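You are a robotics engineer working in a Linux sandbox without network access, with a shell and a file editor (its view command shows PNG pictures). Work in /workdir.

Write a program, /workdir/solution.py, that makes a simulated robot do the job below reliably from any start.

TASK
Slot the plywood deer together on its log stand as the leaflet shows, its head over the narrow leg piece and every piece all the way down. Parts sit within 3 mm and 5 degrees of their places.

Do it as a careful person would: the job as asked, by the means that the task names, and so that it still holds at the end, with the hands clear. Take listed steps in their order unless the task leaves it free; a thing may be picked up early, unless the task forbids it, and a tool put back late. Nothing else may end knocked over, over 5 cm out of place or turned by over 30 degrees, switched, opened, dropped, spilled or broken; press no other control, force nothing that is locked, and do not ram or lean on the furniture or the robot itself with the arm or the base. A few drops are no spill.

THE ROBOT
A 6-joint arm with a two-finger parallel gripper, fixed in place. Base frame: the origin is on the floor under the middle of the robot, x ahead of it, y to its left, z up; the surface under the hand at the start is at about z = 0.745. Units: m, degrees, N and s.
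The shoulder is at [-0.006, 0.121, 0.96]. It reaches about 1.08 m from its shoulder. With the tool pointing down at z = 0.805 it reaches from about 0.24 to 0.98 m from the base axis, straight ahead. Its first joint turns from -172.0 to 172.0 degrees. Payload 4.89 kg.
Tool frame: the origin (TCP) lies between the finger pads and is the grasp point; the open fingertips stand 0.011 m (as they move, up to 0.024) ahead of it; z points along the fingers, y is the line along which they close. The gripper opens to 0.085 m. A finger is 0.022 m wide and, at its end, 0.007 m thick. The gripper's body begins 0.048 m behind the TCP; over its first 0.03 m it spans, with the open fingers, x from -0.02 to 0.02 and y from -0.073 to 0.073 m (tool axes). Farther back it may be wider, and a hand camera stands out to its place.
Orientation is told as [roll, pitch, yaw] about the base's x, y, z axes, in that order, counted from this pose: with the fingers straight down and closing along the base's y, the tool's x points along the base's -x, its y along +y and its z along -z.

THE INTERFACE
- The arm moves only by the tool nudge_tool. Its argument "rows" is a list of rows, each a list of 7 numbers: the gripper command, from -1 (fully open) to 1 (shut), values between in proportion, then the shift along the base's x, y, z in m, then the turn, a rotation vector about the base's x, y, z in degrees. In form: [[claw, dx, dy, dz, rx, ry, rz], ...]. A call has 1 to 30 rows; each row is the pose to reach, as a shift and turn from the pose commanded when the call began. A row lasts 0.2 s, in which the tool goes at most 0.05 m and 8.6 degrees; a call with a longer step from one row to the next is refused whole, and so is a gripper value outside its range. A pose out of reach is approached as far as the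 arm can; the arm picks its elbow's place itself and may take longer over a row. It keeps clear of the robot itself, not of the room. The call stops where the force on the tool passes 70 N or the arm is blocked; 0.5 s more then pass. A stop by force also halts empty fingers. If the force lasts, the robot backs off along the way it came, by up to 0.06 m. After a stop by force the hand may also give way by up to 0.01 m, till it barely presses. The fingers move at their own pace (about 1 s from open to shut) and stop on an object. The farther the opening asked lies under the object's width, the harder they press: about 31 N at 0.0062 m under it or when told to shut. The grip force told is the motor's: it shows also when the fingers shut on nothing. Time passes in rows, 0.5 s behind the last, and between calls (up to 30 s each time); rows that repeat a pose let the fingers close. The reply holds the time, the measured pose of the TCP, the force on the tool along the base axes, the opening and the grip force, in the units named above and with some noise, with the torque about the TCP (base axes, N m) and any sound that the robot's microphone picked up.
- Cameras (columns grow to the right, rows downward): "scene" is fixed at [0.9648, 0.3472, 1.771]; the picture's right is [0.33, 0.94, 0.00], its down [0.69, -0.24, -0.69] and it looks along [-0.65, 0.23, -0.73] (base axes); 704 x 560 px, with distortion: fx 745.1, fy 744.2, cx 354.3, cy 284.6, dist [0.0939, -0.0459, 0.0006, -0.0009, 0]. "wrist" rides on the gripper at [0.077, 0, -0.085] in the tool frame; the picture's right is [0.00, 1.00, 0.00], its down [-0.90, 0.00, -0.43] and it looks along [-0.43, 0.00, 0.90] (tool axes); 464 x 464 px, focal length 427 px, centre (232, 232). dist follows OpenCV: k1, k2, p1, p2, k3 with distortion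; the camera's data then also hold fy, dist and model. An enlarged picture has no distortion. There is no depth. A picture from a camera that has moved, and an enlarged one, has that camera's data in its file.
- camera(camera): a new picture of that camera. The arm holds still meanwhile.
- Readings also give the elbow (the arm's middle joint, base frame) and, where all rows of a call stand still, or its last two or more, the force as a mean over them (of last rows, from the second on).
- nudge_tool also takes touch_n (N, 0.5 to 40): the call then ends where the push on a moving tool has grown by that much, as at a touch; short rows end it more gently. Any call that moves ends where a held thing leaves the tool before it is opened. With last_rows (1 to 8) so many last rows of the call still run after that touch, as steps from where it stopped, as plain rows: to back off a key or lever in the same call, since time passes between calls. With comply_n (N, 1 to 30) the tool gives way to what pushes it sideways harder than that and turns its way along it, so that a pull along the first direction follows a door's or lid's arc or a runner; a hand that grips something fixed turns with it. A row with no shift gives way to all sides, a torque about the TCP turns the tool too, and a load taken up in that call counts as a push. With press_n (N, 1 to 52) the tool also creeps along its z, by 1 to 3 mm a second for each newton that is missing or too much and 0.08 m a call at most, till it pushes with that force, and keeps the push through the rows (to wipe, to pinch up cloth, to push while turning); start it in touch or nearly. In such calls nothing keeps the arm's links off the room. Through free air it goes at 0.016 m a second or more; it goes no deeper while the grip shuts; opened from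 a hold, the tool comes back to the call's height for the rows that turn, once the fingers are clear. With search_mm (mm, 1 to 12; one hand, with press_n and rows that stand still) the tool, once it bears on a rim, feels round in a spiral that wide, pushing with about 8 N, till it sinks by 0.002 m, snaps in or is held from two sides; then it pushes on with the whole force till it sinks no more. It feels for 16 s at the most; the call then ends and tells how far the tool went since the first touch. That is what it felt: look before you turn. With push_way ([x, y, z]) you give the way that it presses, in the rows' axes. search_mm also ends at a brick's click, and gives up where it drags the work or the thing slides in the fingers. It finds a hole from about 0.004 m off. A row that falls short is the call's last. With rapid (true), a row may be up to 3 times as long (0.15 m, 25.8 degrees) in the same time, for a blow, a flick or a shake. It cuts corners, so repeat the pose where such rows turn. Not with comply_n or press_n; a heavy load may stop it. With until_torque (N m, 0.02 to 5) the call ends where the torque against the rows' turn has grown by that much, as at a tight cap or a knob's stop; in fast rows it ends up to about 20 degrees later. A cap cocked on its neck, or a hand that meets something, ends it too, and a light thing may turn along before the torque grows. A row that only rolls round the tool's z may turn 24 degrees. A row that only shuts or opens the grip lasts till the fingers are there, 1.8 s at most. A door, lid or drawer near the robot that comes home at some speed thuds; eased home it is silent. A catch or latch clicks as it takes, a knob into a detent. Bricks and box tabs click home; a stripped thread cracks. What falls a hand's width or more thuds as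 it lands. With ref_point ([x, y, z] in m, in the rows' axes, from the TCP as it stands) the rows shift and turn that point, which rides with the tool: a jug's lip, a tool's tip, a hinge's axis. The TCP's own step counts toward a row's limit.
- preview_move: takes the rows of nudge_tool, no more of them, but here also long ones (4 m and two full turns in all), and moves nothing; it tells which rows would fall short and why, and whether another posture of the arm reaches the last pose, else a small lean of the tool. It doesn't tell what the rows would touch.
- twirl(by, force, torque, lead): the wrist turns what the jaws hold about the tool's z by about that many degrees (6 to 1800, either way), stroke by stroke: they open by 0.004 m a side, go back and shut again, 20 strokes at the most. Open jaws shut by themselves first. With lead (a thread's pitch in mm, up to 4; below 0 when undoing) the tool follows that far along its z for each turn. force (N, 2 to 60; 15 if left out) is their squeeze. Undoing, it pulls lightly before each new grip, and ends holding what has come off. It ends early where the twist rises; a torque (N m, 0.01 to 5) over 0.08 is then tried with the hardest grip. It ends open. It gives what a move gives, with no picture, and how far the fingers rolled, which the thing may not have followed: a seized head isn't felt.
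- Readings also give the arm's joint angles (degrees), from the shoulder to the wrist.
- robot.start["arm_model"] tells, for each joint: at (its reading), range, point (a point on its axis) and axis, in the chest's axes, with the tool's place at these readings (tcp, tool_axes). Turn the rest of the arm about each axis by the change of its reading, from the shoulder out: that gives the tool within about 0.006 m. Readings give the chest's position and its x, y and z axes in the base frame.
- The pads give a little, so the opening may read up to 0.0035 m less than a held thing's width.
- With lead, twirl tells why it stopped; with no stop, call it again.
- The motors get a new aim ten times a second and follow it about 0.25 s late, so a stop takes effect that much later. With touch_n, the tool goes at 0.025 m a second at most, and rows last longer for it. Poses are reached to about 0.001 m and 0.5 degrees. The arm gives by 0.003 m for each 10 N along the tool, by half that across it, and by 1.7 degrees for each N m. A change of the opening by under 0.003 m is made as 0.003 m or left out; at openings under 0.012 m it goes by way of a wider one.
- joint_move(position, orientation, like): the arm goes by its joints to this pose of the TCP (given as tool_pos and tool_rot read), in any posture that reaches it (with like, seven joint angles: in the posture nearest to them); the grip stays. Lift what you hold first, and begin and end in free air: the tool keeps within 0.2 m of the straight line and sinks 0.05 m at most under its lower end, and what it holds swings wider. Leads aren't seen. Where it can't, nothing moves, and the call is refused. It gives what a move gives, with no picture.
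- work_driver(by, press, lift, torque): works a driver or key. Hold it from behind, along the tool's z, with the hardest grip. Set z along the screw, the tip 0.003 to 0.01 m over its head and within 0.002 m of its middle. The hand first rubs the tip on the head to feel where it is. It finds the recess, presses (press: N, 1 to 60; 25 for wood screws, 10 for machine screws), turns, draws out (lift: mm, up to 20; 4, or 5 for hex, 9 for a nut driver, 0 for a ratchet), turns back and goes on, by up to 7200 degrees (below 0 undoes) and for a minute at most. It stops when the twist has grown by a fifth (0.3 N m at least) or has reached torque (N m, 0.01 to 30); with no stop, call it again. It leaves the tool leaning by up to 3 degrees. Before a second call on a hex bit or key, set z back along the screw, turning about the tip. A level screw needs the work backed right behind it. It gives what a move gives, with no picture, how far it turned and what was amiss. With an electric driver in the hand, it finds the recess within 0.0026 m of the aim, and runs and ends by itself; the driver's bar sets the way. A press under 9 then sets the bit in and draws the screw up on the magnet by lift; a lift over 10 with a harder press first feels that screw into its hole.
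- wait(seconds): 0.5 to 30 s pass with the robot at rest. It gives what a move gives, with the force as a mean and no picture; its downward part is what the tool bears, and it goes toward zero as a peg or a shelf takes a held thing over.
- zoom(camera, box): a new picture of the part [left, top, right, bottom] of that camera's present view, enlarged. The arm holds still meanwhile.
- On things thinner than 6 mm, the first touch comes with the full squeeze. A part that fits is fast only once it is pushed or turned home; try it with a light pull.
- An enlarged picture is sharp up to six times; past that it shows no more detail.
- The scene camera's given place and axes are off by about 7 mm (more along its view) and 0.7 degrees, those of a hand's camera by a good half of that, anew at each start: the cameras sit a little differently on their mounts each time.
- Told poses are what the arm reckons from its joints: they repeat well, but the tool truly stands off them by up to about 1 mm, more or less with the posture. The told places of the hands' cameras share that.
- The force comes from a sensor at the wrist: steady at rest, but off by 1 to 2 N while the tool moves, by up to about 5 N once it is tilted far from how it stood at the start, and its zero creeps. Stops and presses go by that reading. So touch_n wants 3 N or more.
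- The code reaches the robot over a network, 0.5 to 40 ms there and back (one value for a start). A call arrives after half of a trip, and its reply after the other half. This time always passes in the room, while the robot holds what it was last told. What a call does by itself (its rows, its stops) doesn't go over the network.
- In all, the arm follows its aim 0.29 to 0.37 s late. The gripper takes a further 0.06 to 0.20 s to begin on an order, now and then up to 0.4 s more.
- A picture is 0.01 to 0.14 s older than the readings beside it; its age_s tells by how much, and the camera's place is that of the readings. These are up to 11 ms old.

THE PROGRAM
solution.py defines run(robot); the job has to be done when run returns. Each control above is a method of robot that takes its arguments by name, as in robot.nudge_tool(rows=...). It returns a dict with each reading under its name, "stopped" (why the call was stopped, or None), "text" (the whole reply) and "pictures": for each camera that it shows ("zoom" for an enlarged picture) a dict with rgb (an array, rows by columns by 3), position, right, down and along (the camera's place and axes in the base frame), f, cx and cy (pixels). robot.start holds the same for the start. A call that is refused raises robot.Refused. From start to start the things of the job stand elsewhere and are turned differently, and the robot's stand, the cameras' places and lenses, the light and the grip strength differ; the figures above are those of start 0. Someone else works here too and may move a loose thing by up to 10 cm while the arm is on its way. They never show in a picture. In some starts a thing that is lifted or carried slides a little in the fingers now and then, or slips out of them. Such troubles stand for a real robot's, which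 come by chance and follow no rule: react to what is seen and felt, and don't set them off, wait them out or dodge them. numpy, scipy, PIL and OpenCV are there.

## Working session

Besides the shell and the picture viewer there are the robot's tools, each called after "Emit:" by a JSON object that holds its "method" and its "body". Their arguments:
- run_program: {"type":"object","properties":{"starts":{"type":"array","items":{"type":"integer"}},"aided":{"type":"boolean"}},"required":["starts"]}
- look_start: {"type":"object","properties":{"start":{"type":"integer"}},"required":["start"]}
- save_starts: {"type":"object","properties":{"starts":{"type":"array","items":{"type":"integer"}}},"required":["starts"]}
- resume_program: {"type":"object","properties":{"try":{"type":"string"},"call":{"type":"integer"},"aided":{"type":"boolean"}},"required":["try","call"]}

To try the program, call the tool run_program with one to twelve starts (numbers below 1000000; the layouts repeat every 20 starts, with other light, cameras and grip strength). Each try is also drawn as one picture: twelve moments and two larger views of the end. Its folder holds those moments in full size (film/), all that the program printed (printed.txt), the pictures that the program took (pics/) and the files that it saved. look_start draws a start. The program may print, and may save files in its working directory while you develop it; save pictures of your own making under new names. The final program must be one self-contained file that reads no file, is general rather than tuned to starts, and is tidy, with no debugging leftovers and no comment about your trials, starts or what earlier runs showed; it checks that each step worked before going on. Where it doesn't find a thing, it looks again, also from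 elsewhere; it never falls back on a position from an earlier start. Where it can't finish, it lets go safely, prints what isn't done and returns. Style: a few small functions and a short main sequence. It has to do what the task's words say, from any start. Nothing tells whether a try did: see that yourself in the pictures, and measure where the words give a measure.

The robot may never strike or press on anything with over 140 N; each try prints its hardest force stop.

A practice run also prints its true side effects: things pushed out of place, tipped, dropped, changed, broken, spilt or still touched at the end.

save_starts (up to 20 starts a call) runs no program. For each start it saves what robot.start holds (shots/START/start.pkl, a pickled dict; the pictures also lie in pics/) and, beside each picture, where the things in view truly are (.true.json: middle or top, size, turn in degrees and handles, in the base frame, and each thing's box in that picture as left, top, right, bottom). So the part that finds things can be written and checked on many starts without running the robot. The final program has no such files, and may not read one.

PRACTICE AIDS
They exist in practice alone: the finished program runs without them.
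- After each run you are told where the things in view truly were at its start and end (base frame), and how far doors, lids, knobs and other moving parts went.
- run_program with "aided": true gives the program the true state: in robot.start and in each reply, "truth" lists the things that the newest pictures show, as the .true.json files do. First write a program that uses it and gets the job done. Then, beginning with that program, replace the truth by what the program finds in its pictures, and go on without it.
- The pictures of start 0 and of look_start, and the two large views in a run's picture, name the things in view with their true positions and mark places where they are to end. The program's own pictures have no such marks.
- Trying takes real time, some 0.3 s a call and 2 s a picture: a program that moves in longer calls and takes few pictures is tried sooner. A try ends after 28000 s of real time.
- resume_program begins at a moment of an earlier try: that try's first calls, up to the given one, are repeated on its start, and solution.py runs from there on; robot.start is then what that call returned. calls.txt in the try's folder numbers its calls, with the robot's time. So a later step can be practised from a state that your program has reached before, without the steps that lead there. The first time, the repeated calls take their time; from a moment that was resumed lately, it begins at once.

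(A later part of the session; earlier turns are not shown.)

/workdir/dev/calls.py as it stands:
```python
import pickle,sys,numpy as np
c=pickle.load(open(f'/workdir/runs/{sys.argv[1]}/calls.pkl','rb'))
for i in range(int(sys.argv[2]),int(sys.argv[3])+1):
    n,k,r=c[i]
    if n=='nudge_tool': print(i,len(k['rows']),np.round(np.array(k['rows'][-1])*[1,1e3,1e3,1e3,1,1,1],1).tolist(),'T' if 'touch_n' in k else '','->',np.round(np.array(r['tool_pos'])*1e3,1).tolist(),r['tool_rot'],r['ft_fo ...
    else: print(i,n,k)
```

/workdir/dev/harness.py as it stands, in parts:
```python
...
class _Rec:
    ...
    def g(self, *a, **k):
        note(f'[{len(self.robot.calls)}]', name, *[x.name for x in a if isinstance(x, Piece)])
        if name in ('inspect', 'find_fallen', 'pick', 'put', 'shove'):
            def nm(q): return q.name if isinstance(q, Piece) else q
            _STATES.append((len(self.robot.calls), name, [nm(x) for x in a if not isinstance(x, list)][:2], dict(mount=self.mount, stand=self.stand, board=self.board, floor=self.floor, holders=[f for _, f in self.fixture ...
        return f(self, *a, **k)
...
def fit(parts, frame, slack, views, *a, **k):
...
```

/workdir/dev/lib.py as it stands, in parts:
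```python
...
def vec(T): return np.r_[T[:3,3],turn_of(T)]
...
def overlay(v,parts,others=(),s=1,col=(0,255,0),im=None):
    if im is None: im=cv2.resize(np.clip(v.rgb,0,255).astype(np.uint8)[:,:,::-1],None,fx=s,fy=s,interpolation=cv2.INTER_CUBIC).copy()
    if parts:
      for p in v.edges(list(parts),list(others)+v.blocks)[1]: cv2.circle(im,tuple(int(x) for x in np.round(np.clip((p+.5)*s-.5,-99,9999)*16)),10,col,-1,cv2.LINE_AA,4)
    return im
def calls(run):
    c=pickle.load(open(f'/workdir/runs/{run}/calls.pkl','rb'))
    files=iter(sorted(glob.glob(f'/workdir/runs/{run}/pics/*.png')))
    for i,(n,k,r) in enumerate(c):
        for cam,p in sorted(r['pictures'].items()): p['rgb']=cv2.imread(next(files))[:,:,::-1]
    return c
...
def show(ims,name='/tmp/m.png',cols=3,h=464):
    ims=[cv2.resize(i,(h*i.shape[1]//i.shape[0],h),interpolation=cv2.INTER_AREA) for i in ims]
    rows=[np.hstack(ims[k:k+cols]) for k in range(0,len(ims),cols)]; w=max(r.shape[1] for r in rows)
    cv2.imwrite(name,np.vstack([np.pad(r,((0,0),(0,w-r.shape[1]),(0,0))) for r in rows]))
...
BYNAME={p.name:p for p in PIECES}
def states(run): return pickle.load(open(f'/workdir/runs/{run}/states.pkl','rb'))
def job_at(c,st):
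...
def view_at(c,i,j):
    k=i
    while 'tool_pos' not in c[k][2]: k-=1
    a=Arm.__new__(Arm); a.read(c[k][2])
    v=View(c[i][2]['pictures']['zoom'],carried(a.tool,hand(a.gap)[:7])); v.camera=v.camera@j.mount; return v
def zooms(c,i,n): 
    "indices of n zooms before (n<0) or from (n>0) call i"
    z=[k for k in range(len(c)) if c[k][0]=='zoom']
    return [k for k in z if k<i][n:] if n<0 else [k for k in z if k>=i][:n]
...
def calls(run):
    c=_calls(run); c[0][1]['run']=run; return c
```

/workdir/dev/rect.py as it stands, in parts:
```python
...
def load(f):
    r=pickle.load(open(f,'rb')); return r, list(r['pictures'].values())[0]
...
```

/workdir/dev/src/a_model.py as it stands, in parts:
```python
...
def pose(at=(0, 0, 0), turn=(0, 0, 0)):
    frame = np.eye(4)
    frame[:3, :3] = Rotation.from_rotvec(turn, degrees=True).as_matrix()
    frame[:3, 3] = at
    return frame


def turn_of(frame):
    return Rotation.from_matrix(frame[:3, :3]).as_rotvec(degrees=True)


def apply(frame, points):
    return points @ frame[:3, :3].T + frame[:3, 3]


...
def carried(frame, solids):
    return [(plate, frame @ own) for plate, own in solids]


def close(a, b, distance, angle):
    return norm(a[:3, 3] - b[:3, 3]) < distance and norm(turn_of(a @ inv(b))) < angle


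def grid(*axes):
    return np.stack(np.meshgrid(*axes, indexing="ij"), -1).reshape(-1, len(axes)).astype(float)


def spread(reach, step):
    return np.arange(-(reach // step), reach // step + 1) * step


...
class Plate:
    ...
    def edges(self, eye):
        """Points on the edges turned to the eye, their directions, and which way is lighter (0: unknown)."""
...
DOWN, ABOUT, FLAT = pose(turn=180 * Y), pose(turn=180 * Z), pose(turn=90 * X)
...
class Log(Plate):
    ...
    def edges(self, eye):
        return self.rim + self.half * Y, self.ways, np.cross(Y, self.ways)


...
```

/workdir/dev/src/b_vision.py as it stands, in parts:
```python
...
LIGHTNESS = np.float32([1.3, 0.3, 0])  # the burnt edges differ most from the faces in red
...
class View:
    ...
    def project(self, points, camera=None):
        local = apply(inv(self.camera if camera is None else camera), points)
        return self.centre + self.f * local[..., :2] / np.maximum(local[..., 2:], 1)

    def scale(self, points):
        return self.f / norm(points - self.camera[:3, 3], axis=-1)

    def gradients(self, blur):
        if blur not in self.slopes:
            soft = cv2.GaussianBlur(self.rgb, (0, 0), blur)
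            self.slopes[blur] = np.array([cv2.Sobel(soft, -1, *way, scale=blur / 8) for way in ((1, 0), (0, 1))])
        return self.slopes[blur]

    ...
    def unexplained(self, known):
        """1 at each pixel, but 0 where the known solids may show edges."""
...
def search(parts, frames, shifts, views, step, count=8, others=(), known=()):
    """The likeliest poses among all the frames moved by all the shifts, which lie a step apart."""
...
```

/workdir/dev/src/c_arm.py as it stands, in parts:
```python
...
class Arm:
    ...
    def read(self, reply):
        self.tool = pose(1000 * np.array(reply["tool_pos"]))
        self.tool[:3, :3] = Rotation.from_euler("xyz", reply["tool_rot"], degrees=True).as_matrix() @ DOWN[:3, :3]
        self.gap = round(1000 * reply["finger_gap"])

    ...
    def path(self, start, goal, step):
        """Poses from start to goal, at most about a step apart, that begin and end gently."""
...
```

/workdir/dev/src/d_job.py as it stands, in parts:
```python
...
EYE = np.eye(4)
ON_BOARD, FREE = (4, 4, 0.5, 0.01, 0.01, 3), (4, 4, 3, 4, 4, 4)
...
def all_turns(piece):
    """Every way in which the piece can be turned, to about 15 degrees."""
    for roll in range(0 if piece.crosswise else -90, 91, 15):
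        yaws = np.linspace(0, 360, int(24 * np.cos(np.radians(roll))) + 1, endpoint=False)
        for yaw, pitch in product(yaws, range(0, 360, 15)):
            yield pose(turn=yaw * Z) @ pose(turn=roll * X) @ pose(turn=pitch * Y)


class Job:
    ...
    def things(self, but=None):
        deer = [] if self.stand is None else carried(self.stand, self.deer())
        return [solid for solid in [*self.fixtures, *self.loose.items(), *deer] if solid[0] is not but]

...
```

```bash
cd /workdir/runs; for s in 43 50 54; do echo == $s; awk -v N=$([ $s = 50 ] && echo 2 || echo 1) '/DROP/{n++} n>=N' 026_start$s/log.txt | grep -v "fit log\|x[2-5] v\|push_home\|watch_deer" | head -n $([ $s = 43 ] && echo 42 || echo 26) | cut -c1-105; done
```

```text
== 43
  DROP wide leg piece (383.8 749.9 917.2 -156.1 88.8 0.2)
[76] TROUBLE drop
[78] find_again wide leg piece
[83] find_fallen wide leg piece
    fit wide lx1 v3 0.28 (307.2 831.3 779.4 9.3 -137.5 -20.7) d(-2.4 -0.3 -0.1 -1.1 -3.7 -2.5)
    fit wide lx1 v3 0.51 (386.3 772.8 740.5 57.1 -60.7 69.7) d(2.8 -5.6 -2.7 -1.3 -2.1 -1.8)*
[101] find_fallen wide leg piece
    fit wide lx1 v3 0.39 (91.5 534.1 771.9 8.2 107.6 10.6) d(4.5 1 -4.4 1.7 -12 -3.1)*
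    fit wide lx1 v3 0.55 (111.8 535.9 771.2 2.6 -106.1 -4.9) d(0.3 -1.8 -1.9 -1.9 -1.2 -4.4)*
[119] inspect wide leg piece
    fit wide lx1 v2 0.11 (110.6 533.3 769.2 8.7 -102.3 -14.2) d(-1.4 -2.8 1.7 -3.5 3.3 -9.1)
[123] find_fallen wide leg piece
    fit wide lx1 v3 0.55 (670.2 536.6 754.6 15.3 -69.7 -11.2) d(-2.2 1.6 -1.1 0.5 4.7 -2.7)*
[136] inspect wide leg piece
    fit wide lx1 v2 0.12 (669 536.8 754.3 10.8 -68.9 -7.9) d(-0.7 0 1 -1.8 1.1 4.9)
    fit wide lx1 v3 0.62 (612.6 543.8 733.6 17 -76.7 -14.0) d(-5.3 2.1 -3.3 1 -2.6 -5.3)*
[146] inspect wide leg piece
    fit wide lx1 v2 0.14 (612.7 542 733.7 12 -77.8 -10.2) d(0.7 -1.7 0.1 -1.3 -0.7 5.8)
[150] find_fallen wide leg piece
    fit wide lx1 v3 0.47 (229.7 534.4 769.7 12.4 75.3 9.1) d(-0.4 0.3 3.8 0.2 0.7 -0.8)*
    fit wide lx1 v3 0.49 (498 532.2 769 7.4 -137.7 -20.9) d(-4.7 -0.1 4.3 -1.8 -4 -1.3)*
[168] find_fallen wide leg piece
    fit wide lx1 v3 0.22 (-28 762.3 769.3 -74.5 -94.6 -77.1) d(-0.6 0.6 1.5 -1.8 -2.1 -3.8)*
    fit wide lx1 v3 0.28 (-31.1 571.4 776.1 -58.4 -83.4 -83.6) d(3.6 2 0.4 0.1 0.4 -4.8)*
[186] find_fallen wide leg piece
    fit wide lx1 v3 0.50 (20.4 535.1 763.9 8.7 100 9.8) d(-4.7 -0.5 -5.5 1.1 -4.7 -3.4)*
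    fit wide lx1 v3 0.53 (81.2 535 768.5 7.6 101.1 8.8) d(-4 -1 -3.4 1.4 -3.6 -4.7)*
[204] find_fallen wide leg piece
    fit wide lx1 v3 0.27 (240.7 827.9 782.6 7.2 109.7 16.4) d(2.4 -1.7 -0.1 -2.6 -9.2 -1.2)*
    fit wide lx1 v3 0.26 (326.6 774.2 801.1 20.4 130 13.4) d(0.3 -1.3 4.4 -3.8 -0.8 -1.9)*
[222] find_fallen wide leg piece
    fit wide lx1 v3 0.52 (220.3 533.5 769.8 13 92.1 12.9) d(-3.5 0.6 1.2 0.4 2.7 1.4)*
    fit wide lx1 v3 0.40 (100.3 534.5 766.8 10.6 91.2 10.8) d(-0.4 0.8 -0.9 0.1 1.7 -1.4)*
[240] find_fallen wide leg piece
    fit wide lx1 v3 0.26 (388 768.4 778.4 -156.8 25.8 63.1) d(-3.4 -2.7 0.2 -0.2 0.8 -2.9)
[252] find_fallen wide leg piece
    fit wide lx1 v3 0.60 (451 532.9 763.4 15.9 103.1 20.1) d(4 -1.6 3 -0.1 -0.2 0.9)*
    grip [83] 6 (501 521.3 791.3 -157.7 -0.9 6.3)
[264] pick wide leg piece
    fit wide lx1 v1 0.51 (450.8 533 763.4 16 103.1 20.0) d(-0.2 0 0 0 0 -0.1)
[270] TROUBLE the fingers did not close on it
[272] find_again wide leg piece
== 50
  DROP antlers (536.1 613.7 899.1 -1.6 -179.6 0.9)
[160] TROUBLE drop
[162] find_again antlers
[162] inspect antlers
    fit antlerx1 v2 0.07 (535.2 611.2 757.5 -0.9 4.3 4.0) d(-0.5 -2.2 3.3 -0.8 4.1 5.2)
[167] find_fallen antlers
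    fit antlerx1 v3 0.74 (533.8 614 769.5 0.8 139.4 112.7) d(2.6 1.3 0.4 -2.9 -0.9 0)
    grip [109] 72 (534.6 659.7 772.8 121.8 119.9 -12.8)
[179] pick antlers
    fit antlerx1 v1 0.76 (534 614.2 769.7 1 139.6 112.7) d(0.1 0.2 0.2 -0.1 0.1 0.0)
[188] put antlers
  STOP 191 stopped in row 3: the held thing left the tool; the commanded pose is now the measured one
[192] TROUBLE it slipped out of the fingers
[194] find_again antlers
[199] find_fallen antlers
    fit antlerx1 v3 0.30 (335.8 728.6 752.7 23.4 -61.6 -12.6) d(1.4 -3.1 -0.4 -1.2 -2.3 4.8)
    fit antlerx1 v3 0.19 (255.8 651.7 848.4 134.7 15.1 99.8) d(-0.4 -0.3 -0.9 1.1 -1.8 -0.8)*
[217] find_fallen antlers
    fit antlerx1 v3 0.50 (185.3 800.4 756.5 12.2 101.4 13.4) d(5 0.4 4.8 0.7 -3 1.0)
    fit antlerx1 v3 0.24 (231.7 671.1 746 108.7 -28.5 117.0) d(-3.1 -4.3 1.2 -5.3 3.7 2.2)*
[235] find_fallen antlers
    fit antlerx1 v3 0.25 (352.9 650 779.4 -71.5 94 76.4) d(0.9 2 -0.3 0 0 3.9)*
    fit antlerx1 v3 0.49 (622.2 745.5 855.5 8.2 -145.6 -36.5) d(-2.8 2.3 3.2 1.3 0.3 2.2)*
[253] find_fallen antlers
    fit antlerx1 v3 0.41 (334.7 731.5 750.9 25.8 -59 -12.5) d(2.2 0.3 3.6 0.3 0.3 3.3)
    fit antlerx1 v3 0.19 (325.9 646.2 796.7 86.2 -21.2 -149.2) d(0.9 0.4 -1.3 1.4 -0.2 -0.4)*
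== 54
  DROP narrow leg piece (130.4 615.6 908.1 -0.3 179.9 -0.2)
[55] TROUBLE drop
[57] find_again narrow leg piece
[57] inspect narrow leg piece
    fit narrowx1 v2 0.03 (131.7 614.2 752.1 4.1 -2.9 -0.5) d(1.5 -0.9 -1.2 4.2 -2.6 -0.6)
[62] find_fallen narrow leg piece
    fit narrowx1 v3 0.83 (119 598 767.7 91.2 -42.7 -37.4) d(-2.6 -10.5 4.8 -21.2 6.3 5.5)*
    grip [96] 44 (76.9 563.1 780.7 -138.4 -49.7 -69.1)
[74] pick narrow leg piece
    fit narrowx1 v1 0.81 (119.2 597.9 767.9 91.2 -42.7 -37.2) d(0.2 -0.1 0.2 0.1 0 0.0)
[82] put narrow leg piece
  STOP 87 stopped in row 6: the held thing left the tool; the commanded pose is now the measured one
[88] TROUBLE it slipped out of the fingers
[90] find_again narrow leg piece
[95] inspect narrow leg piece
    fit narrowx1 v2 0.08 (333 681.8 765.1 5.4 -1.1 91.6) d(2 0.9 -0.6 2.7 -4.1 1.3)
[99] find_fallen narrow leg piece
    fit narrowx1 v3 0.40 (314.2 720 780.8 87.9 -54.7 53.1) d(-1.2 -7.8 -0.9 -2.8 3.9 9.2)*
    fit narrowx1 v3 0.36 (298.7 511.4 748.3 65.3 -71.7 -65.0) d(0.6 -0.5 1.8 0 0.2 5.5)*
[117] find_fallen narrow leg piece
    fit narrowx1 v3 0.30 (-80.1 677.5 772.6 -57.9 -84.4 -84.2) d(7.2 0.3 -0.6 0.2 0.1 -5.8)*
    fit narrowx1 v3 0.45 (16.3 784.6 811.7 9.3 121 17.3) d(0.4 -0.2 0.4 -0.8 2 0.9)*
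[135] find_fallen narrow leg piece
    fit narrowx1 v3 0.47 (326.2 712 809.6 96.5 -66.5 43.8) d(0.2 -0.8 1.2 0.7 4 11.2)*
    fit narrowx1 v3 0.55 (458.7 755.1 842.7 24.2 71.2 17.9) d(-2 0.5 0.1 -0.6 -2.2 -1.7)*
[153] find_fallen narrow leg piece
```

```bash
cd /workdir/dev; cat > /tmp/b.py <<'E'
exec(open('/workdir/dev/lib.py').read())
ims=[]
for s,i in ((43,83),(50,199),(54,99)):
    run=f'026_start{s}'; c=calls(run); S=states(run)
    st=[x for x in S if x[1]=='find_fallen' and x[0]==i][0]; j=job_at(c,st); print(s,st[0],st[2])
    z=zooms(c,st[0],6)
    ims+=[overlay(view_at(c,k,j),[]) for k in z[1:2]+z[3:]]
show(ims,cols=4,h=420)
E
python /tmp/b.py; python calls.py 026_start50 185 191 | cut -c1-150;  python calls.py 026_start54 80 87 | cut -c1-150
```

```text
43 83 ['wide leg piece', array([383.96, 749.84, 753.55])]
50 199 ['antlers', array([222.39, 695.53, 754.08])]
54 99 ['narrow leg piece', array([334.12, 679.66, 753.8 ])]
185 2 [-1.0, 0.0, -1.4, -7.7, -0.1, 0.1, 0.0]  -> [534.3, 666.9, 804.4] [0.2, -12.0, -90.9] [-1.7, -0.5, 2.0] 85.1  []
186 14 [-1.0, 0.1, -6.8, -31.3, -0.1, 0.0, -0.0] T -> [534.4, 659.9, 772.9] [0.2, -12.0, -90.9] [-0.1, -0.5, 1.2] 85.1  []
187 6 [1.0, 0.0, 0.0, 0.0, -0.0, -0.0, -0.0]  -> [534.5, 660.0, 773.4] [0.0, -12.2, -90.8] [-1.4, -0.5, 2.9] 72.0  []
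188 7 [1.0, -0.1, 0.0, 16.3, -0.0, 0.1, 0.0]  -> [534.3, 659.9, 789.2] [0.1, -12.2, -90.9] [-0.8, 0.4, 1.0] 72.0  []
189 8 [1.0, -0.1, -0.1, 129.9, -0.0, -0.1, -0.1]  -> [534.0, 660.1, 919.1] [0.1, -12.2, -90.9] [-1.0, -0.2, 0.6] 72.0  []
190 21 [1.0, -272.1, 37.7, -10.5, 4.7, 14.4, 88.4]  -> [262.8, 697.2, 908.3] [-6.5, 0.1, -1.6] [-0.7, -0.4, 0.4] 70.8  []
191 21 [1.0, -255.5, -66.1, -11.1, 4.9, 5.3, 96.0]  -> [209.0, 692.6, 906.6] [-4.8, 1.2, 17.0] [-0.4, -0.9, 0.6] 27.7 stopped in row 3: th []
80 14 [-0.4, 19.7, 16.5, -19.3, 0.0, 0.0, -0.0] T -> [76.8, 563.2, 780.5] [-0.1, 53.2, -140.4] [-1.4, 3.1, -0.6] 58.3  []
81 6 [1.0, 0.0, 0.0, 0.0, 0.0, -0.0, 0.0]  -> [76.7, 563.1, 780.6] [-0.1, 53.2, -140.4] [-1.6, 3.0, -0.4] 44.0  []
82 7 [1.0, -0.2, 0.1, 15.9, -0.0, -0.0, 0.0]  -> [76.6, 563.1, 796.8] [-0.1, 53.2, -140.4] [-1.5, 3.0, -1.6] 44.0  []
83 6 [1.0, -0.1, 0.0, 80.1, -0.0, 0.0, 0.0]  -> [76.8, 563.0, 877.0] [-0.1, 53.2, -140.4] [-1.5, 3.3, -1.3] 44.0  []
84 21 [1.0, 65.4, 46.4, 18.3, 35.6, 29.8, -47.7]  -> [142.1, 609.7, 895.1] [-43.9, 22.6, 140.6] [-1.5, 2.2, -1.5] 44.0  []
85 21 [1.0, 135.1, 60.3, 31.6, 70.1, 24.8, -87.0]  -> [277.2, 670.0, 926.7] [-21.6, -40.1, 37.2] [-1.5, 1.4, -0.9] 44.0  []
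86 14 [1.0, 36.1, 10.0, 7.6, 16.5, 0.6, -22.1]  -> [313.3, 679.4, 934.1] [-0.1, -45.1, 0.4] [-1.4, 1.7, -1.3] 44.0  []
87 6 [1.0, -0.0, 0.1, -79.9, 0.0, 0.0, -0.0]  -> [313.7, 679.7, 854.3] [0.0, -45.1, -0.1] [-1.0, 1.6, -0.7] 28.1 stopped in row 6: th []
```

View /tmp/m.png

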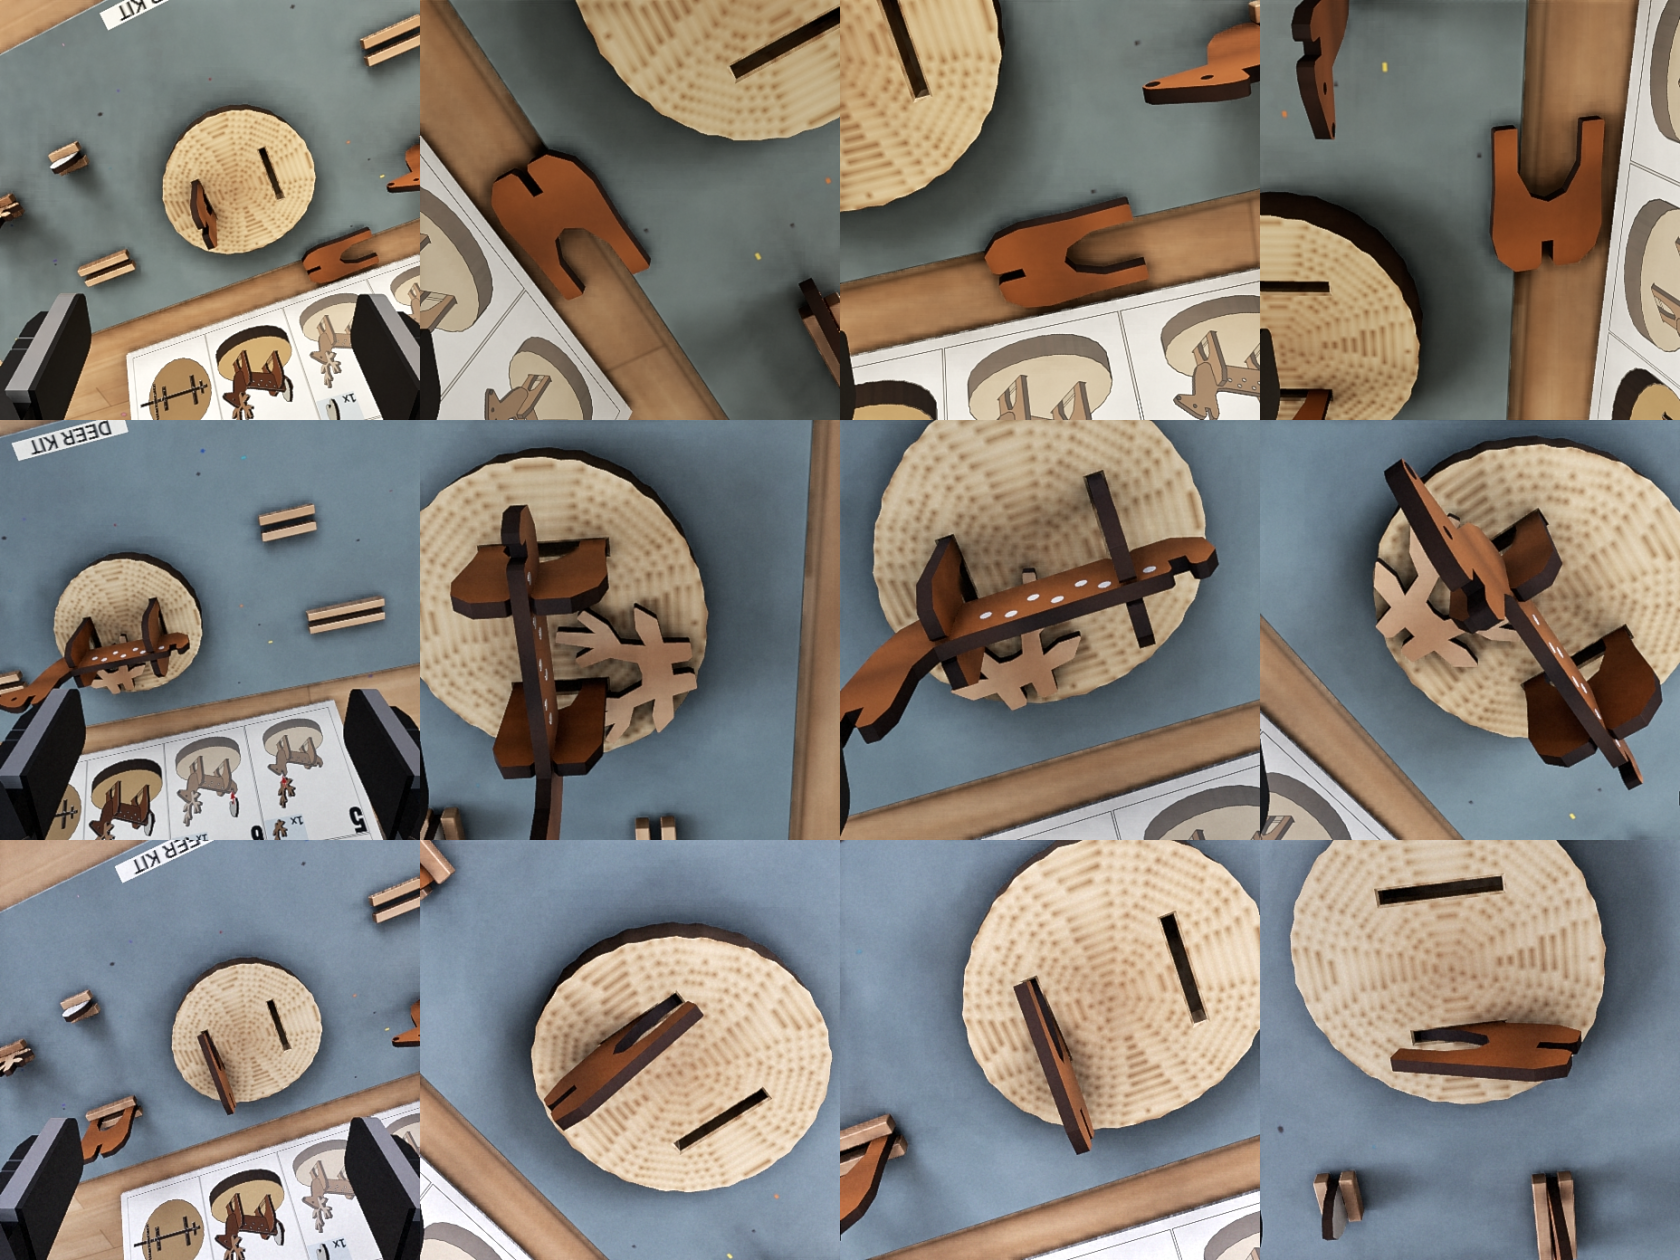

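```bash
cd /workdir/dev; for s in 42 51; do grep -A3 "find_fallen" ../runs/026_start$s/log.txt | grep "find_fallen\| v3 " | cut -c1-82 | head -n 24; echo; done; cat > /tmp/b.py <<'E'
exec(open('/workdir/dev/lib.py').read())
from multiprocessing import Pool
cv2.setNumThreads(1)
def one(a):
    s,i,truth=a
    run=f'026_start{s}'; c=calls(run); S=states(run)
    st=[x for x in S if x[1]=='find_fallen' and x[0]==i][0]; j=job_at(c,st); piece=BYNAME[st[2][0]]; spot=st[2][1]
    V=[view_at(c,k,j) for k in zooms(c,st[0],6)]
    step=piece.size/25+2; points=spot+j.shifts(spot,170,step,np.arange(-5,150,step))
    odds=j.odds(piece,points,V[:3])*np.exp(-(norm((points-spot)[:,:2],axis=1)/200)**2); target=points[odds.argmax()]
    near=norm(points-target,axis=1)<piece.size/2+45; o=odds[near]*j.odds(piece,points[near],V[3:])
    t=norm(points[near]-truth,axis=1).argmin()
    frames=[pose(truth)@turn@pose(-piece.middle) for turn in all_turns(piece)]
    G=search([(piece,EYE)],frames,grid(*[spread(4,4)]*3),V[3:],step,40,known=j.things())
    R=[fit([(piece,EYE)],g,FREE,V[3:],j.things(),(step,step/2,step/4,step/8)) for g in G]; k=np.argmax([r[1] for r in R]); f=R[k][0]
    shifts=points[near][np.argsort(-o)[:2000]]-target; frames=[pose(target)@turn@pose(-piece.middle) for turn in all_turns(piece)]
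    G=search([(piece,EYE)],frames,shifts,V[3:],step,150,known=j.things())
    ok=[k for k,g in enumerate(G) if close(g@pose(piece.middle),f@pose(piece.middle),10,25) or close(g@pose(piece.middle)@ABOUT,f@pose(piece.middle),10,25)]
    return f"{s} target {target-truth} rank {(o>=o[t]).sum()} local best #{k} {R[k][1]:.2f} {vec(f)} hits {ok} {[round(fit([(piece,EYE)],G[k],FREE,V[3:],j.things(),(step,step/2,step/4,step/8))[1],2) for k in ok]}"
with Pool(2) as P:
    for r in P.imap(one,[(50,199,np.array([327,712,783.])),(54,99,np.array([334,693,800.]))]): print(r,flush=True)
E
OMP_NUM_THREADS=1 timeout 570 python /tmp/b.py
```

```text
[57] find_fallen narrow leg piece
    fit narrowx1 v3 0.86 (44.1 722.8 763.2 -0.1 -0.7 3.7) d(-13 -0.1 -0.1 0.4 14.3
[155] find_fallen antlers
    fit antlerx1 v3 0.25 (268.4 752.1 878.2 -17.6 -30.6 -93.0) d(3.2 -2 5 -6.5 -0.
    fit antlerx1 v3 0.35 (369.4 903 751.9 28.1 -20.7 -5.9) d(2.9 -2.8 -6.2 -1.6 -6
[175] find_fallen antlers
    fit antlerx1 v3 0.47 (61.4 903.9 754.8 13.5 78.1 10.3) d(4.5 1.9 1.3 0.7 3.5 0
    fit antlerx1 v3 0.56 (-59.9 857 880.6 3.9 161.5 25.9) d(3.1 -1.3 4.3 -3.1 -1.6
[197] find_fallen antlers
    fit antlerx1 v3 0.24 (413 839.7 864.9 18.2 116.8 30.0) d(-0.7 -0.1 1.5 0.9 -0.
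    fit antlerx1 v3 0.23 (414.7 898 764.1 21.5 -77.5 -17.9) d(6.7 -1.7 1.6 -1 -4 4
[218] find_fallen antlers
    fit antlerx1 v3 0.79 (269.7 779.8 882 15.3 0.9 -94.1) d(-5.7 -1.2 9.7 -2.6 9 -

[61] find_fallen narrow leg piece
    fit narrowx1 v3 0.43 (361.2 740.1 732.8 61.7 28 -89.0) d(-1.6 2.5 -0.3 1.2 -1.
    fit narrowx1 v3 0.25 (354.2 672.2 862 42.1 -1.4 -125.4) d(-0.6 -0.7 -0.7 -0.8 
[79] find_fallen narrow leg piece
    fit narrowx1 v3 0.29 (333.4 631.2 768.3 -49.1 -107.4 -27.4) d(-6.7 -0.6 1.6 -2
    fit narrowx1 v3 0.58 (28.6 487.7 759.3 3.5 105 3.8) d(1.1 1.8 -0.9 3.1 0 -10.0
[101] find_fallen narrow leg piece
    fit narrowx1 v3 0.53 (681.9 483.6 766.9 11.9 -81.1 -11.0) d(5 -0.5 -0.2 -0.5 -
    fit narrowx1 v3 0.30 (733.5 666.4 771.9 -52.6 89.9 89.8) d(-6.6 -0.7 4.8 -3.5 
[122] find_fallen narrow leg piece
    fit narrowx1 v3 0.39 (336.2 672.2 775.1 -101.9 -106.5 -64.2) d(-1.5 -1 0.1 -5.
    fit narrowx1 v3 0.29 (380.4 722.4 778 -157.6 22.4 63.6) d(-1.6 -3.4 0.8 -1.4 0
[140] find_fallen narrow leg piece
    fit narrowx1 v3 0.37 (46.5 810.9 735.8 20 -65.7 -15.4) d(-8.5 7.5 -2.5 2.4 -6.
    fit narrowx1 v3 0.41 (66.4 802.1 757.2 17.9 103.9 22.9) d(8.1 0.5 2 -2.3 0.8 9
[158] find_fallen narrow leg piece
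    fit narrowx1 v3 0.48 (123.7 487.1 759.6 5.2 -93.3 -6.1) d(10.2 -0.5 -2.8 -0.1 
    fit narrowx1 v3 0.58 (93.8 486.3 763.9 6.9 77.9 5.3) d(-1.9 -0.5 -0.3 -1.5 3 -
[180] find_fallen narrow leg piece
    fit narrowx1 v3 0.80 (329.8 670.1 781 0 -0.3 -113.4) d(-2.9 0.8 -2.5 0.2 -0.1 
[289] find_fallen antlers
    fit antlerx1 v3 0.77 (585.6 614.5 770.1 101.9 -0.7 -0.1) d(0.6 8.8 -2.7 11.9 -
[369] find_fallen tail
    fit tailx1 v3 0.86 (221.7 630.2 758.2 12 121.5 121.7) d(1 -1.7 0.4 -7.3 -2.4 1

50 target [-18.26   0.8   -5.14] rank 150 local best #5 0.80 [325.75 740.48 783.09  90.54   4.46   3.92] hits [] []
54 target [ 0.12 -7.75 -0.89] rank 15 local best #0 0.75 [337.46 656.22 786.39 -50.74 -59.64 -85.41] hits [] []
```

```bash
cd /workdir/dev; cat > /tmp/mk.py <<'E'
exec(open('/workdir/dev/lib.py').read())
CASES=[('026_start50',199,pose((325.75,740.48,783.09),(90.54,4.46,3.92))),('026_start50',253,pose((325.75,740.48,783.09),(90.54,4.46,3.92))),
('026_start54',99,pose((337.46,656.22,786.39),(-50.74,-59.64,-85.41))),('026_start54',135,pose((337.46,656.22,786.39),(-50.74,-59.64,-85.41))),
('026_start42',155,pose((269.7,779.8,882),(15.3,0.9,-94.1))),('026_start51',61,pose((329.8,670.1,781),(0,-0.3,-113.4))),('026_start51',79,pose((329.8,670.1,781),(0,-0.3,-113.4))),
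('025_start43',190,pose((369.4,729.6,864.5),(100.3,99.4,42.1))),('025_start43',232,pose((369.4,729.6,864.5),(100.3,99.4,42.1))),
('025_start58',244,pose((85.7,718.8,768),(-98.1,-2.3,3.1))),('026_start51',369,pose((221.7,630.2,758.2),(12,121.5,121.7))),('026_start51',289,pose((585.6,614.5,770.1),(101.9,-0.7,-0.1))),('026_start42',57,pose((44.1,722.8,763.2),(-0.1,-0.7,3.7)))]
out=[]
for run,i,f in CASES:
    c=calls(run); S=states(run)
    st=[x for x in S if x[1]=='find_fallen' and x[0]==i][0]; j=job_at(c,st); piece=BYNAME[st[2][0]]; spot=st[2][1]
    V=[view_at(c,k,j) for k in zooms(c,st[0],6)]; truth=apply(f,piece.middle)
    step=piece.size/25+2; points=spot+j.shifts(spot,170,step,np.arange(-5,150,step))
    odds=j.odds(piece,points,V[:3])*np.exp(-(norm((points-spot)[:,:2],axis=1)/200)**2); target=points[odds.argmax()]
    near=norm(points-target,axis=1)<piece.size/2+45; o=odds[near]*j.odds(piece,points[near],V[3:]); t=norm(points[near]-truth,axis=1).argmin()
    print(run,i,piece.name,(target-truth).round(0),(o>=o[t]).sum(),round(fit([(piece,EYE)],f,FREE,V[3:],j.things(),(3,1.5,.7))[1],2))
    out.append((run,i,f,target,points[near][np.argsort(-o)[:2000]]-target))
pickle.dump(out,open('/tmp/bench.pkl','wb'))
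E
python /tmp/mk.py
cat > /tmp/bench.py <<'E'
exec(open('/workdir/dev/lib.py').read())
from multiprocessing import Pool
cv2.setNumThreads(1)
def evidence(self,reach,known,lo,span,unk):
    mask=self.unexplained(known); gx,gy=self.gradients(max(1,int(reach/3)))*mask[...,None]; signed,unsigned=[],[]
    disc=cv2.getStructuringElement(cv2.MORPH_ELLIPSE,(2*int(reach)+1,)*2)
    for angle in np.arange(16)*np.pi/8:
        nx,ny=float(np.cos(angle)),float(np.sin(angle)); slope,skew=gx*nx+gy*ny,norm(gx*ny-gy*nx,axis=2)
        signed.append(slope@LIGHTNESS-2*skew); unsigned.append(norm(slope,axis=2)-2*skew)
    maps=[cv2.dilate(np.clip((s-lo)/span,0,1),disc) for s in signed+unsigned]
    maps=np.array([np.maximum(cv2.GaussianBlur(m,(0,0),reach/2),unk*(1-mask)) for m in maps]); maps[:,[0,-1]]=maps[:,:,[0,-1]]=unk
    return maps
VAR=eval(sys.argv[1])
def one(a):
    run,i,f,target,shifts=a; shifts=shifts[:600]
    c=calls(run); st=[x for x in states(run) if x[1]=='find_fallen' and x[0]==i][0]; j=job_at(c,st); piece=BYNAME[st[2][0]]
    V=[view_at(c,k,j) for k in zooms(c,st[0],6)][3:]; step=piece.size/25+2
    frames=[pose(target)@turn@pose(-piece.middle) for turn in all_turns(piece)]; parts=[(piece,EYE)]
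    scores=np.zeros((len(VAR),len(frames),len(shifts)),np.float32); every=1+len(piece.rim)//70
    for view in V:
        M=[evidence(view,max(1.5,0.6*step*view.scale(target)),j.things(),*v[:3]).ravel() for v in VAR]; back=inv(view.camera); H,W=view.rgb.shape[:2]
        offsets=(shifts@back[:3,:3].T).T.astype(np.float32)[:,None]
        for n,frame in enumerate(frames):
            points,_,across,sign=view.edges(carried(frame,parts),[],every)
            kind=np.round(np.arctan2(across[:,1],across[:,0])*8/np.pi)+8*(sign<0); kind=(kind%16+16*(sign==0)).astype(np.int32)[:,None]
            x,y,z=apply(back,points).T.astype(np.float32)[:,:,None]+offsets
            column,row=[np.clip(float(view.f)*v/z+float(c+0.5),0,n_-1).astype(np.int32) for v,c,n_ in zip((x,y),view.centre,view.size.tolist())]
            idx=(kind*H+row)*W+column
            px=view.project(points); cells=np.floor(px/(step*view.scale(target))).astype(int); _,inv_,cnt=np.unique(cells[:,0]*10000+cells[:,1]*8+kind[:,0]%8//2,return_inverse=True,return_counts=True); w=(1/cnt[inv_]).astype(np.float32)
            for k,v in enumerate(VAR):
                e=M[k][idx]
                scores[k,n]+= e.sum(0)/(len(points)+8) if v[3] is None else w@(e-v[3])
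    res=[]; fm=f@pose(piece.middle)
    for sc in scores:
        best=[]; hit=None
        for index in np.argsort(-sc,axis=None)[:8000]:
            g=pose(shifts[index%len(shifts)])@frames[index//len(shifts)]; gm=g@pose(piece.middle)
            if close(gm,fm,9,20) or piece.crosswise and close(gm@ABOUT,fm,9,20): hit=len(best); break
            if not any(close(g,o,2.1*step,4*step) for o in best): best.append(g)
            if len(best)>80: break
        res.append(hit)
    return f"{run} {i} {piece.name[:6]} {res}"
with Pool(2) as P:
    for r in P.imap(one,pickle.load(open('/tmp/bench.pkl','rb'))): print(r,flush=True)
E
OMP_NUM_THREADS=1 timeout 520 python /tmp/bench.py "[(0,14,.3,None),(6,14,.3,None),(0,30,.3,None),(0,14,.3,.3),(6,14,.3,.3),(0,30,.25,.25)]"
```

```text
026_start50 199 antlers [-20.   2.  -5.] 150 0.8
026_start50 253 antlers [ -1.   3. -34.] 157 0.79
026_start54 99 narrow leg piece [-3. -8. -1.] 64 0.74
026_start54 135 narrow leg piece [  3. -26.  16.] 57 0.71
026_start42 155 antlers [  6.  16. -13.] 8 0.83
026_start51 61 narrow leg piece [ 10.   5. -14.] 84 0.84
026_start51 79 narrow leg piece [-22. -14.   8.] 26 0.82
025_start43 190 antlers [ -6. -12.  14.] 43 0.79
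025_start43 232 antlers [-15. -15.  20.] 164 0.78
025_start58 244 body [10. -1. -5.] 7 0.62
026_start51 369 tail [-0. -8. -1.] 39 0.86
026_start51 289 antlers [-0. -3. -8.] 73 0.76
026_start42 57 narrow leg piece [ 3.  0. 30.] 119 0.84
026_start50 199 antler [None, 39, 49, 66, 1, 1]
026_start50 253 antler [None, 15, 21, 4, 0, 0]
026_start54 99 narrow [47, 0, 0, None, 1, 0]
026_start54 135 narrow [14, 0, 0, None, 0, 0]
026_start42 155 antler [None, None, None, None, None, None]
026_start51 61 narrow [None, 0, 0, None, 7, 3]
026_start51 79 narrow [None, None, None, None, None, None]
025_start43 190 antler [0, 0, 0, 0, 0, 0]
025_start43 232 antler [0, 0, 0, 6, 0, 0]
025_start58 244 body [0, 0, 0, 0, 0, 0]
026_start51 369 tail [0, 0, 0, 0, 0, 0]
026_start51 289 antler [0, 0, 0, 0, 0, 0]
026_start42 57 narrow [0, 0, 0, 0, 0, 0]
```

```bash
cd /workdir/dev; OMP_NUM_THREADS=1 timeout 520 python /tmp/bench.py "[(0,45,.2,.2),(5,30,.2,.2),(5,30,.3,.2),(5,30,.15,.15),(8,25,.2,.2),(5,30,.2,None)]"; cat > /tmp/b.py <<'E'
exec(open('/workdir/dev/lib.py').read())
ims=[]
for run,i,f,target,shifts in pickle.load(open('/tmp/bench.pkl','rb')):
    if (run,i) not in (('026_start42',155),('026_start51',79)): continue
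    c=calls(run); st=[x for x in states(run) if x[1]=='find_fallen' and x[0]==i][0]; j=job_at(c,st); piece=BYNAME[st[2][0]]
    for k in zooms(c,st[0],6)[3:]:
        v=view_at(c,k,j); im=overlay(v,[]); im[v.unexplained(j.things())==0]//=2; ims.append(overlay(v,[(piece,f)],j.things(),im=im))
show(ims,cols=3,h=440)
E
python /tmp/b.py
```

```text
026_start50 199 antler [1, 1, 1, 1, 1, 39]
026_start50 253 antler [0, 0, 0, 0, 0, 26]
026_start54 99 narrow [0, 0, 0, 0, 0, 0]
026_start54 135 narrow [0, 0, 0, 0, 0, 0]
026_start42 155 antler [None, None, None, None, None, None]
026_start51 61 narrow [0, 0, 0, 0, 0, 0]
026_start51 79 narrow [None, None, None, None, None, None]
025_start43 190 antler [0, 0, 0, 0, 0, 0]
025_start43 232 antler [1, 0, 1, 0, 0, 0]
025_start58 244 body [0, 0, 0, 0, 0, 0]
026_start51 369 tail [0, 0, 0, 0, 0, 0]
026_start51 289 antler [0, 0, 0, 0, 0, 0]
026_start42 57 narrow [0, 0, 0, 0, 0, 0]
```

View /tmp/m.png

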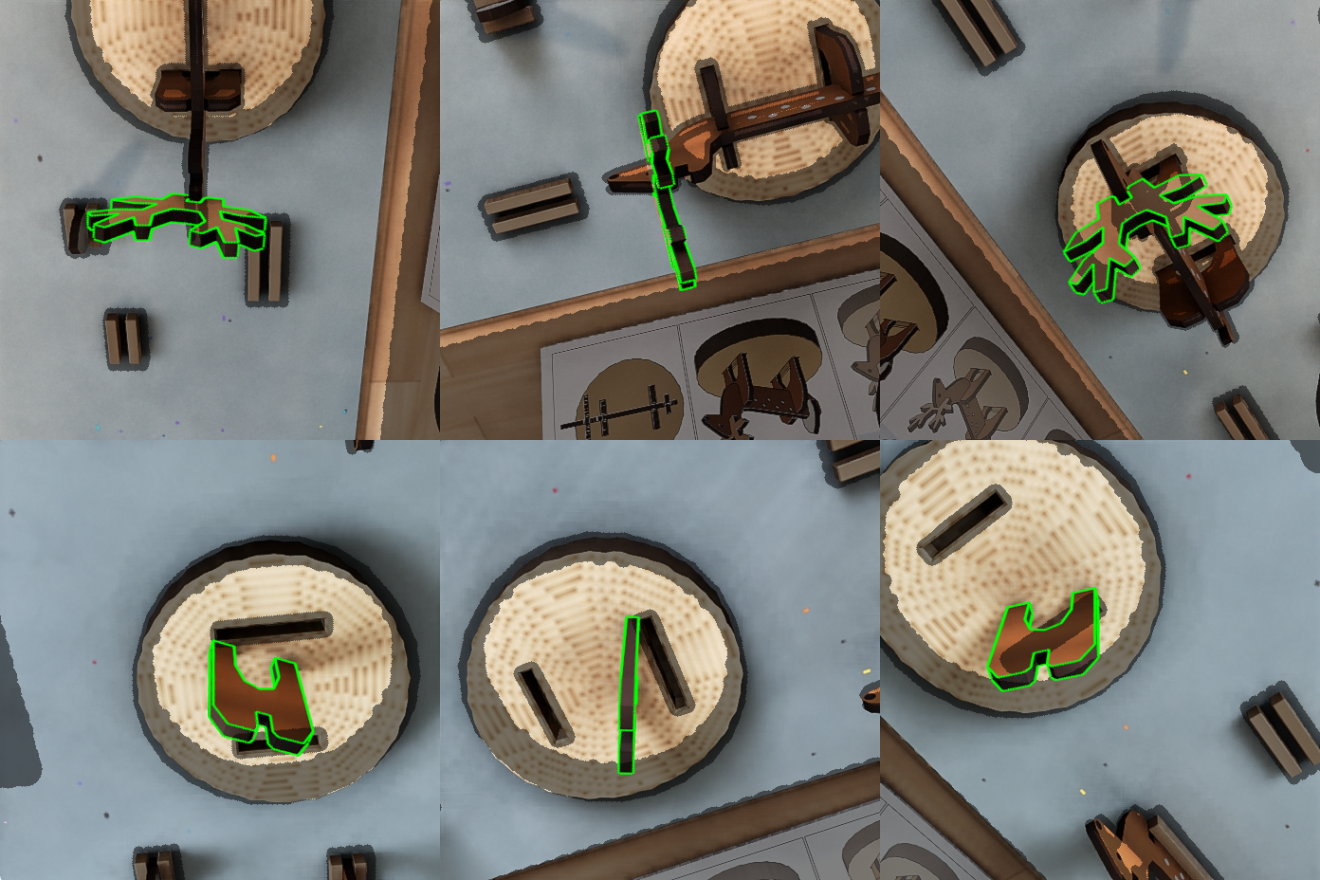

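```bash
cd /workdir/dev; cat > /tmp/b.py <<'E'
exec(open('/workdir/dev/lib.py').read())
for run,i,f,target,shifts in pickle.load(open('/tmp/bench.pkl','rb')):
    if (run,i) not in (('026_start42',155),('026_start51',79),('026_start51',61)): continue
    st=[x for x in states(run) if x[1]=='find_fallen' and x[0]==i][0]; piece=BYNAME[st[2][0]]; fm=f@pose(piece.middle)
    d=norm(target+shifts[:600]-fm[:3,3],axis=1); T=list(all_turns(piece))
    a=[min(norm(turn_of(t@inv(fm))),norm(turn_of(t@ABOUT@inv(fm)))) for t in T]
    print(run,i,fm[:3,3],'shift err',np.sort(d)[:3],'turn err',np.sort(a)[:4],len(T))
E
python /tmp/b.py
```

```text
026_start42 155 [264.79 774.7  911.15] shift err [13.15 13.72 14.22] turn err [ 9.87  9.93 10.89 11.61] 2592
026_start51 61 [329.71 670.24 820.  ] shift err [2.94 3.48 5.17] turn err [ 1.82  5.41  9.   12.6 ] 2592
026_start51 79 [329.71 670.24 820.  ] shift err [22.19 22.24 22.27] turn err [ 1.82  5.41  9.   12.6 ] 2592
```

```bash
cd /workdir/dev; cat > /tmp/b.py <<'E'
exec(open('/workdir/dev/lib.py').read())
import os
for d in sorted(glob.glob('/workdir/runs/02[456]_*')):
    st=states(os.path.basename(d))[0][3]; s=st['stand']; b=st['board']
    print((b[:2,3]-s[:2,3]+(0,35)).round(0),round(turn_of(b)[2]),end='; ')
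E
python /tmp/b.py
```

```text
[5. 0.] 0; [-26.  -5.] 0; [ 19. -10.] 0; [-15.  -5.] 0; [-10.   6.] 0; [-10. -19.] 0; [  5. -10.] 0; [41.  0.] 0; [5. 0.] 0; [ 19. -10.] 0; [-10.   6.] 0; [-10. -19.] 0; [  5. -10.] 0; [16.  0.] 0; [-5.  5.] 0; [15.  6.] 0; [5. 0.] 0; [ 5. 10.] 0; [ 19. -10.] 0; [ 16. -10.] 0; [5. 4.] 0; [4. 1.] 0; [ 5. -1.] 0; [ 24. -10.] 0; [-35.   5.] 0; [15.  6.] 0; 
```

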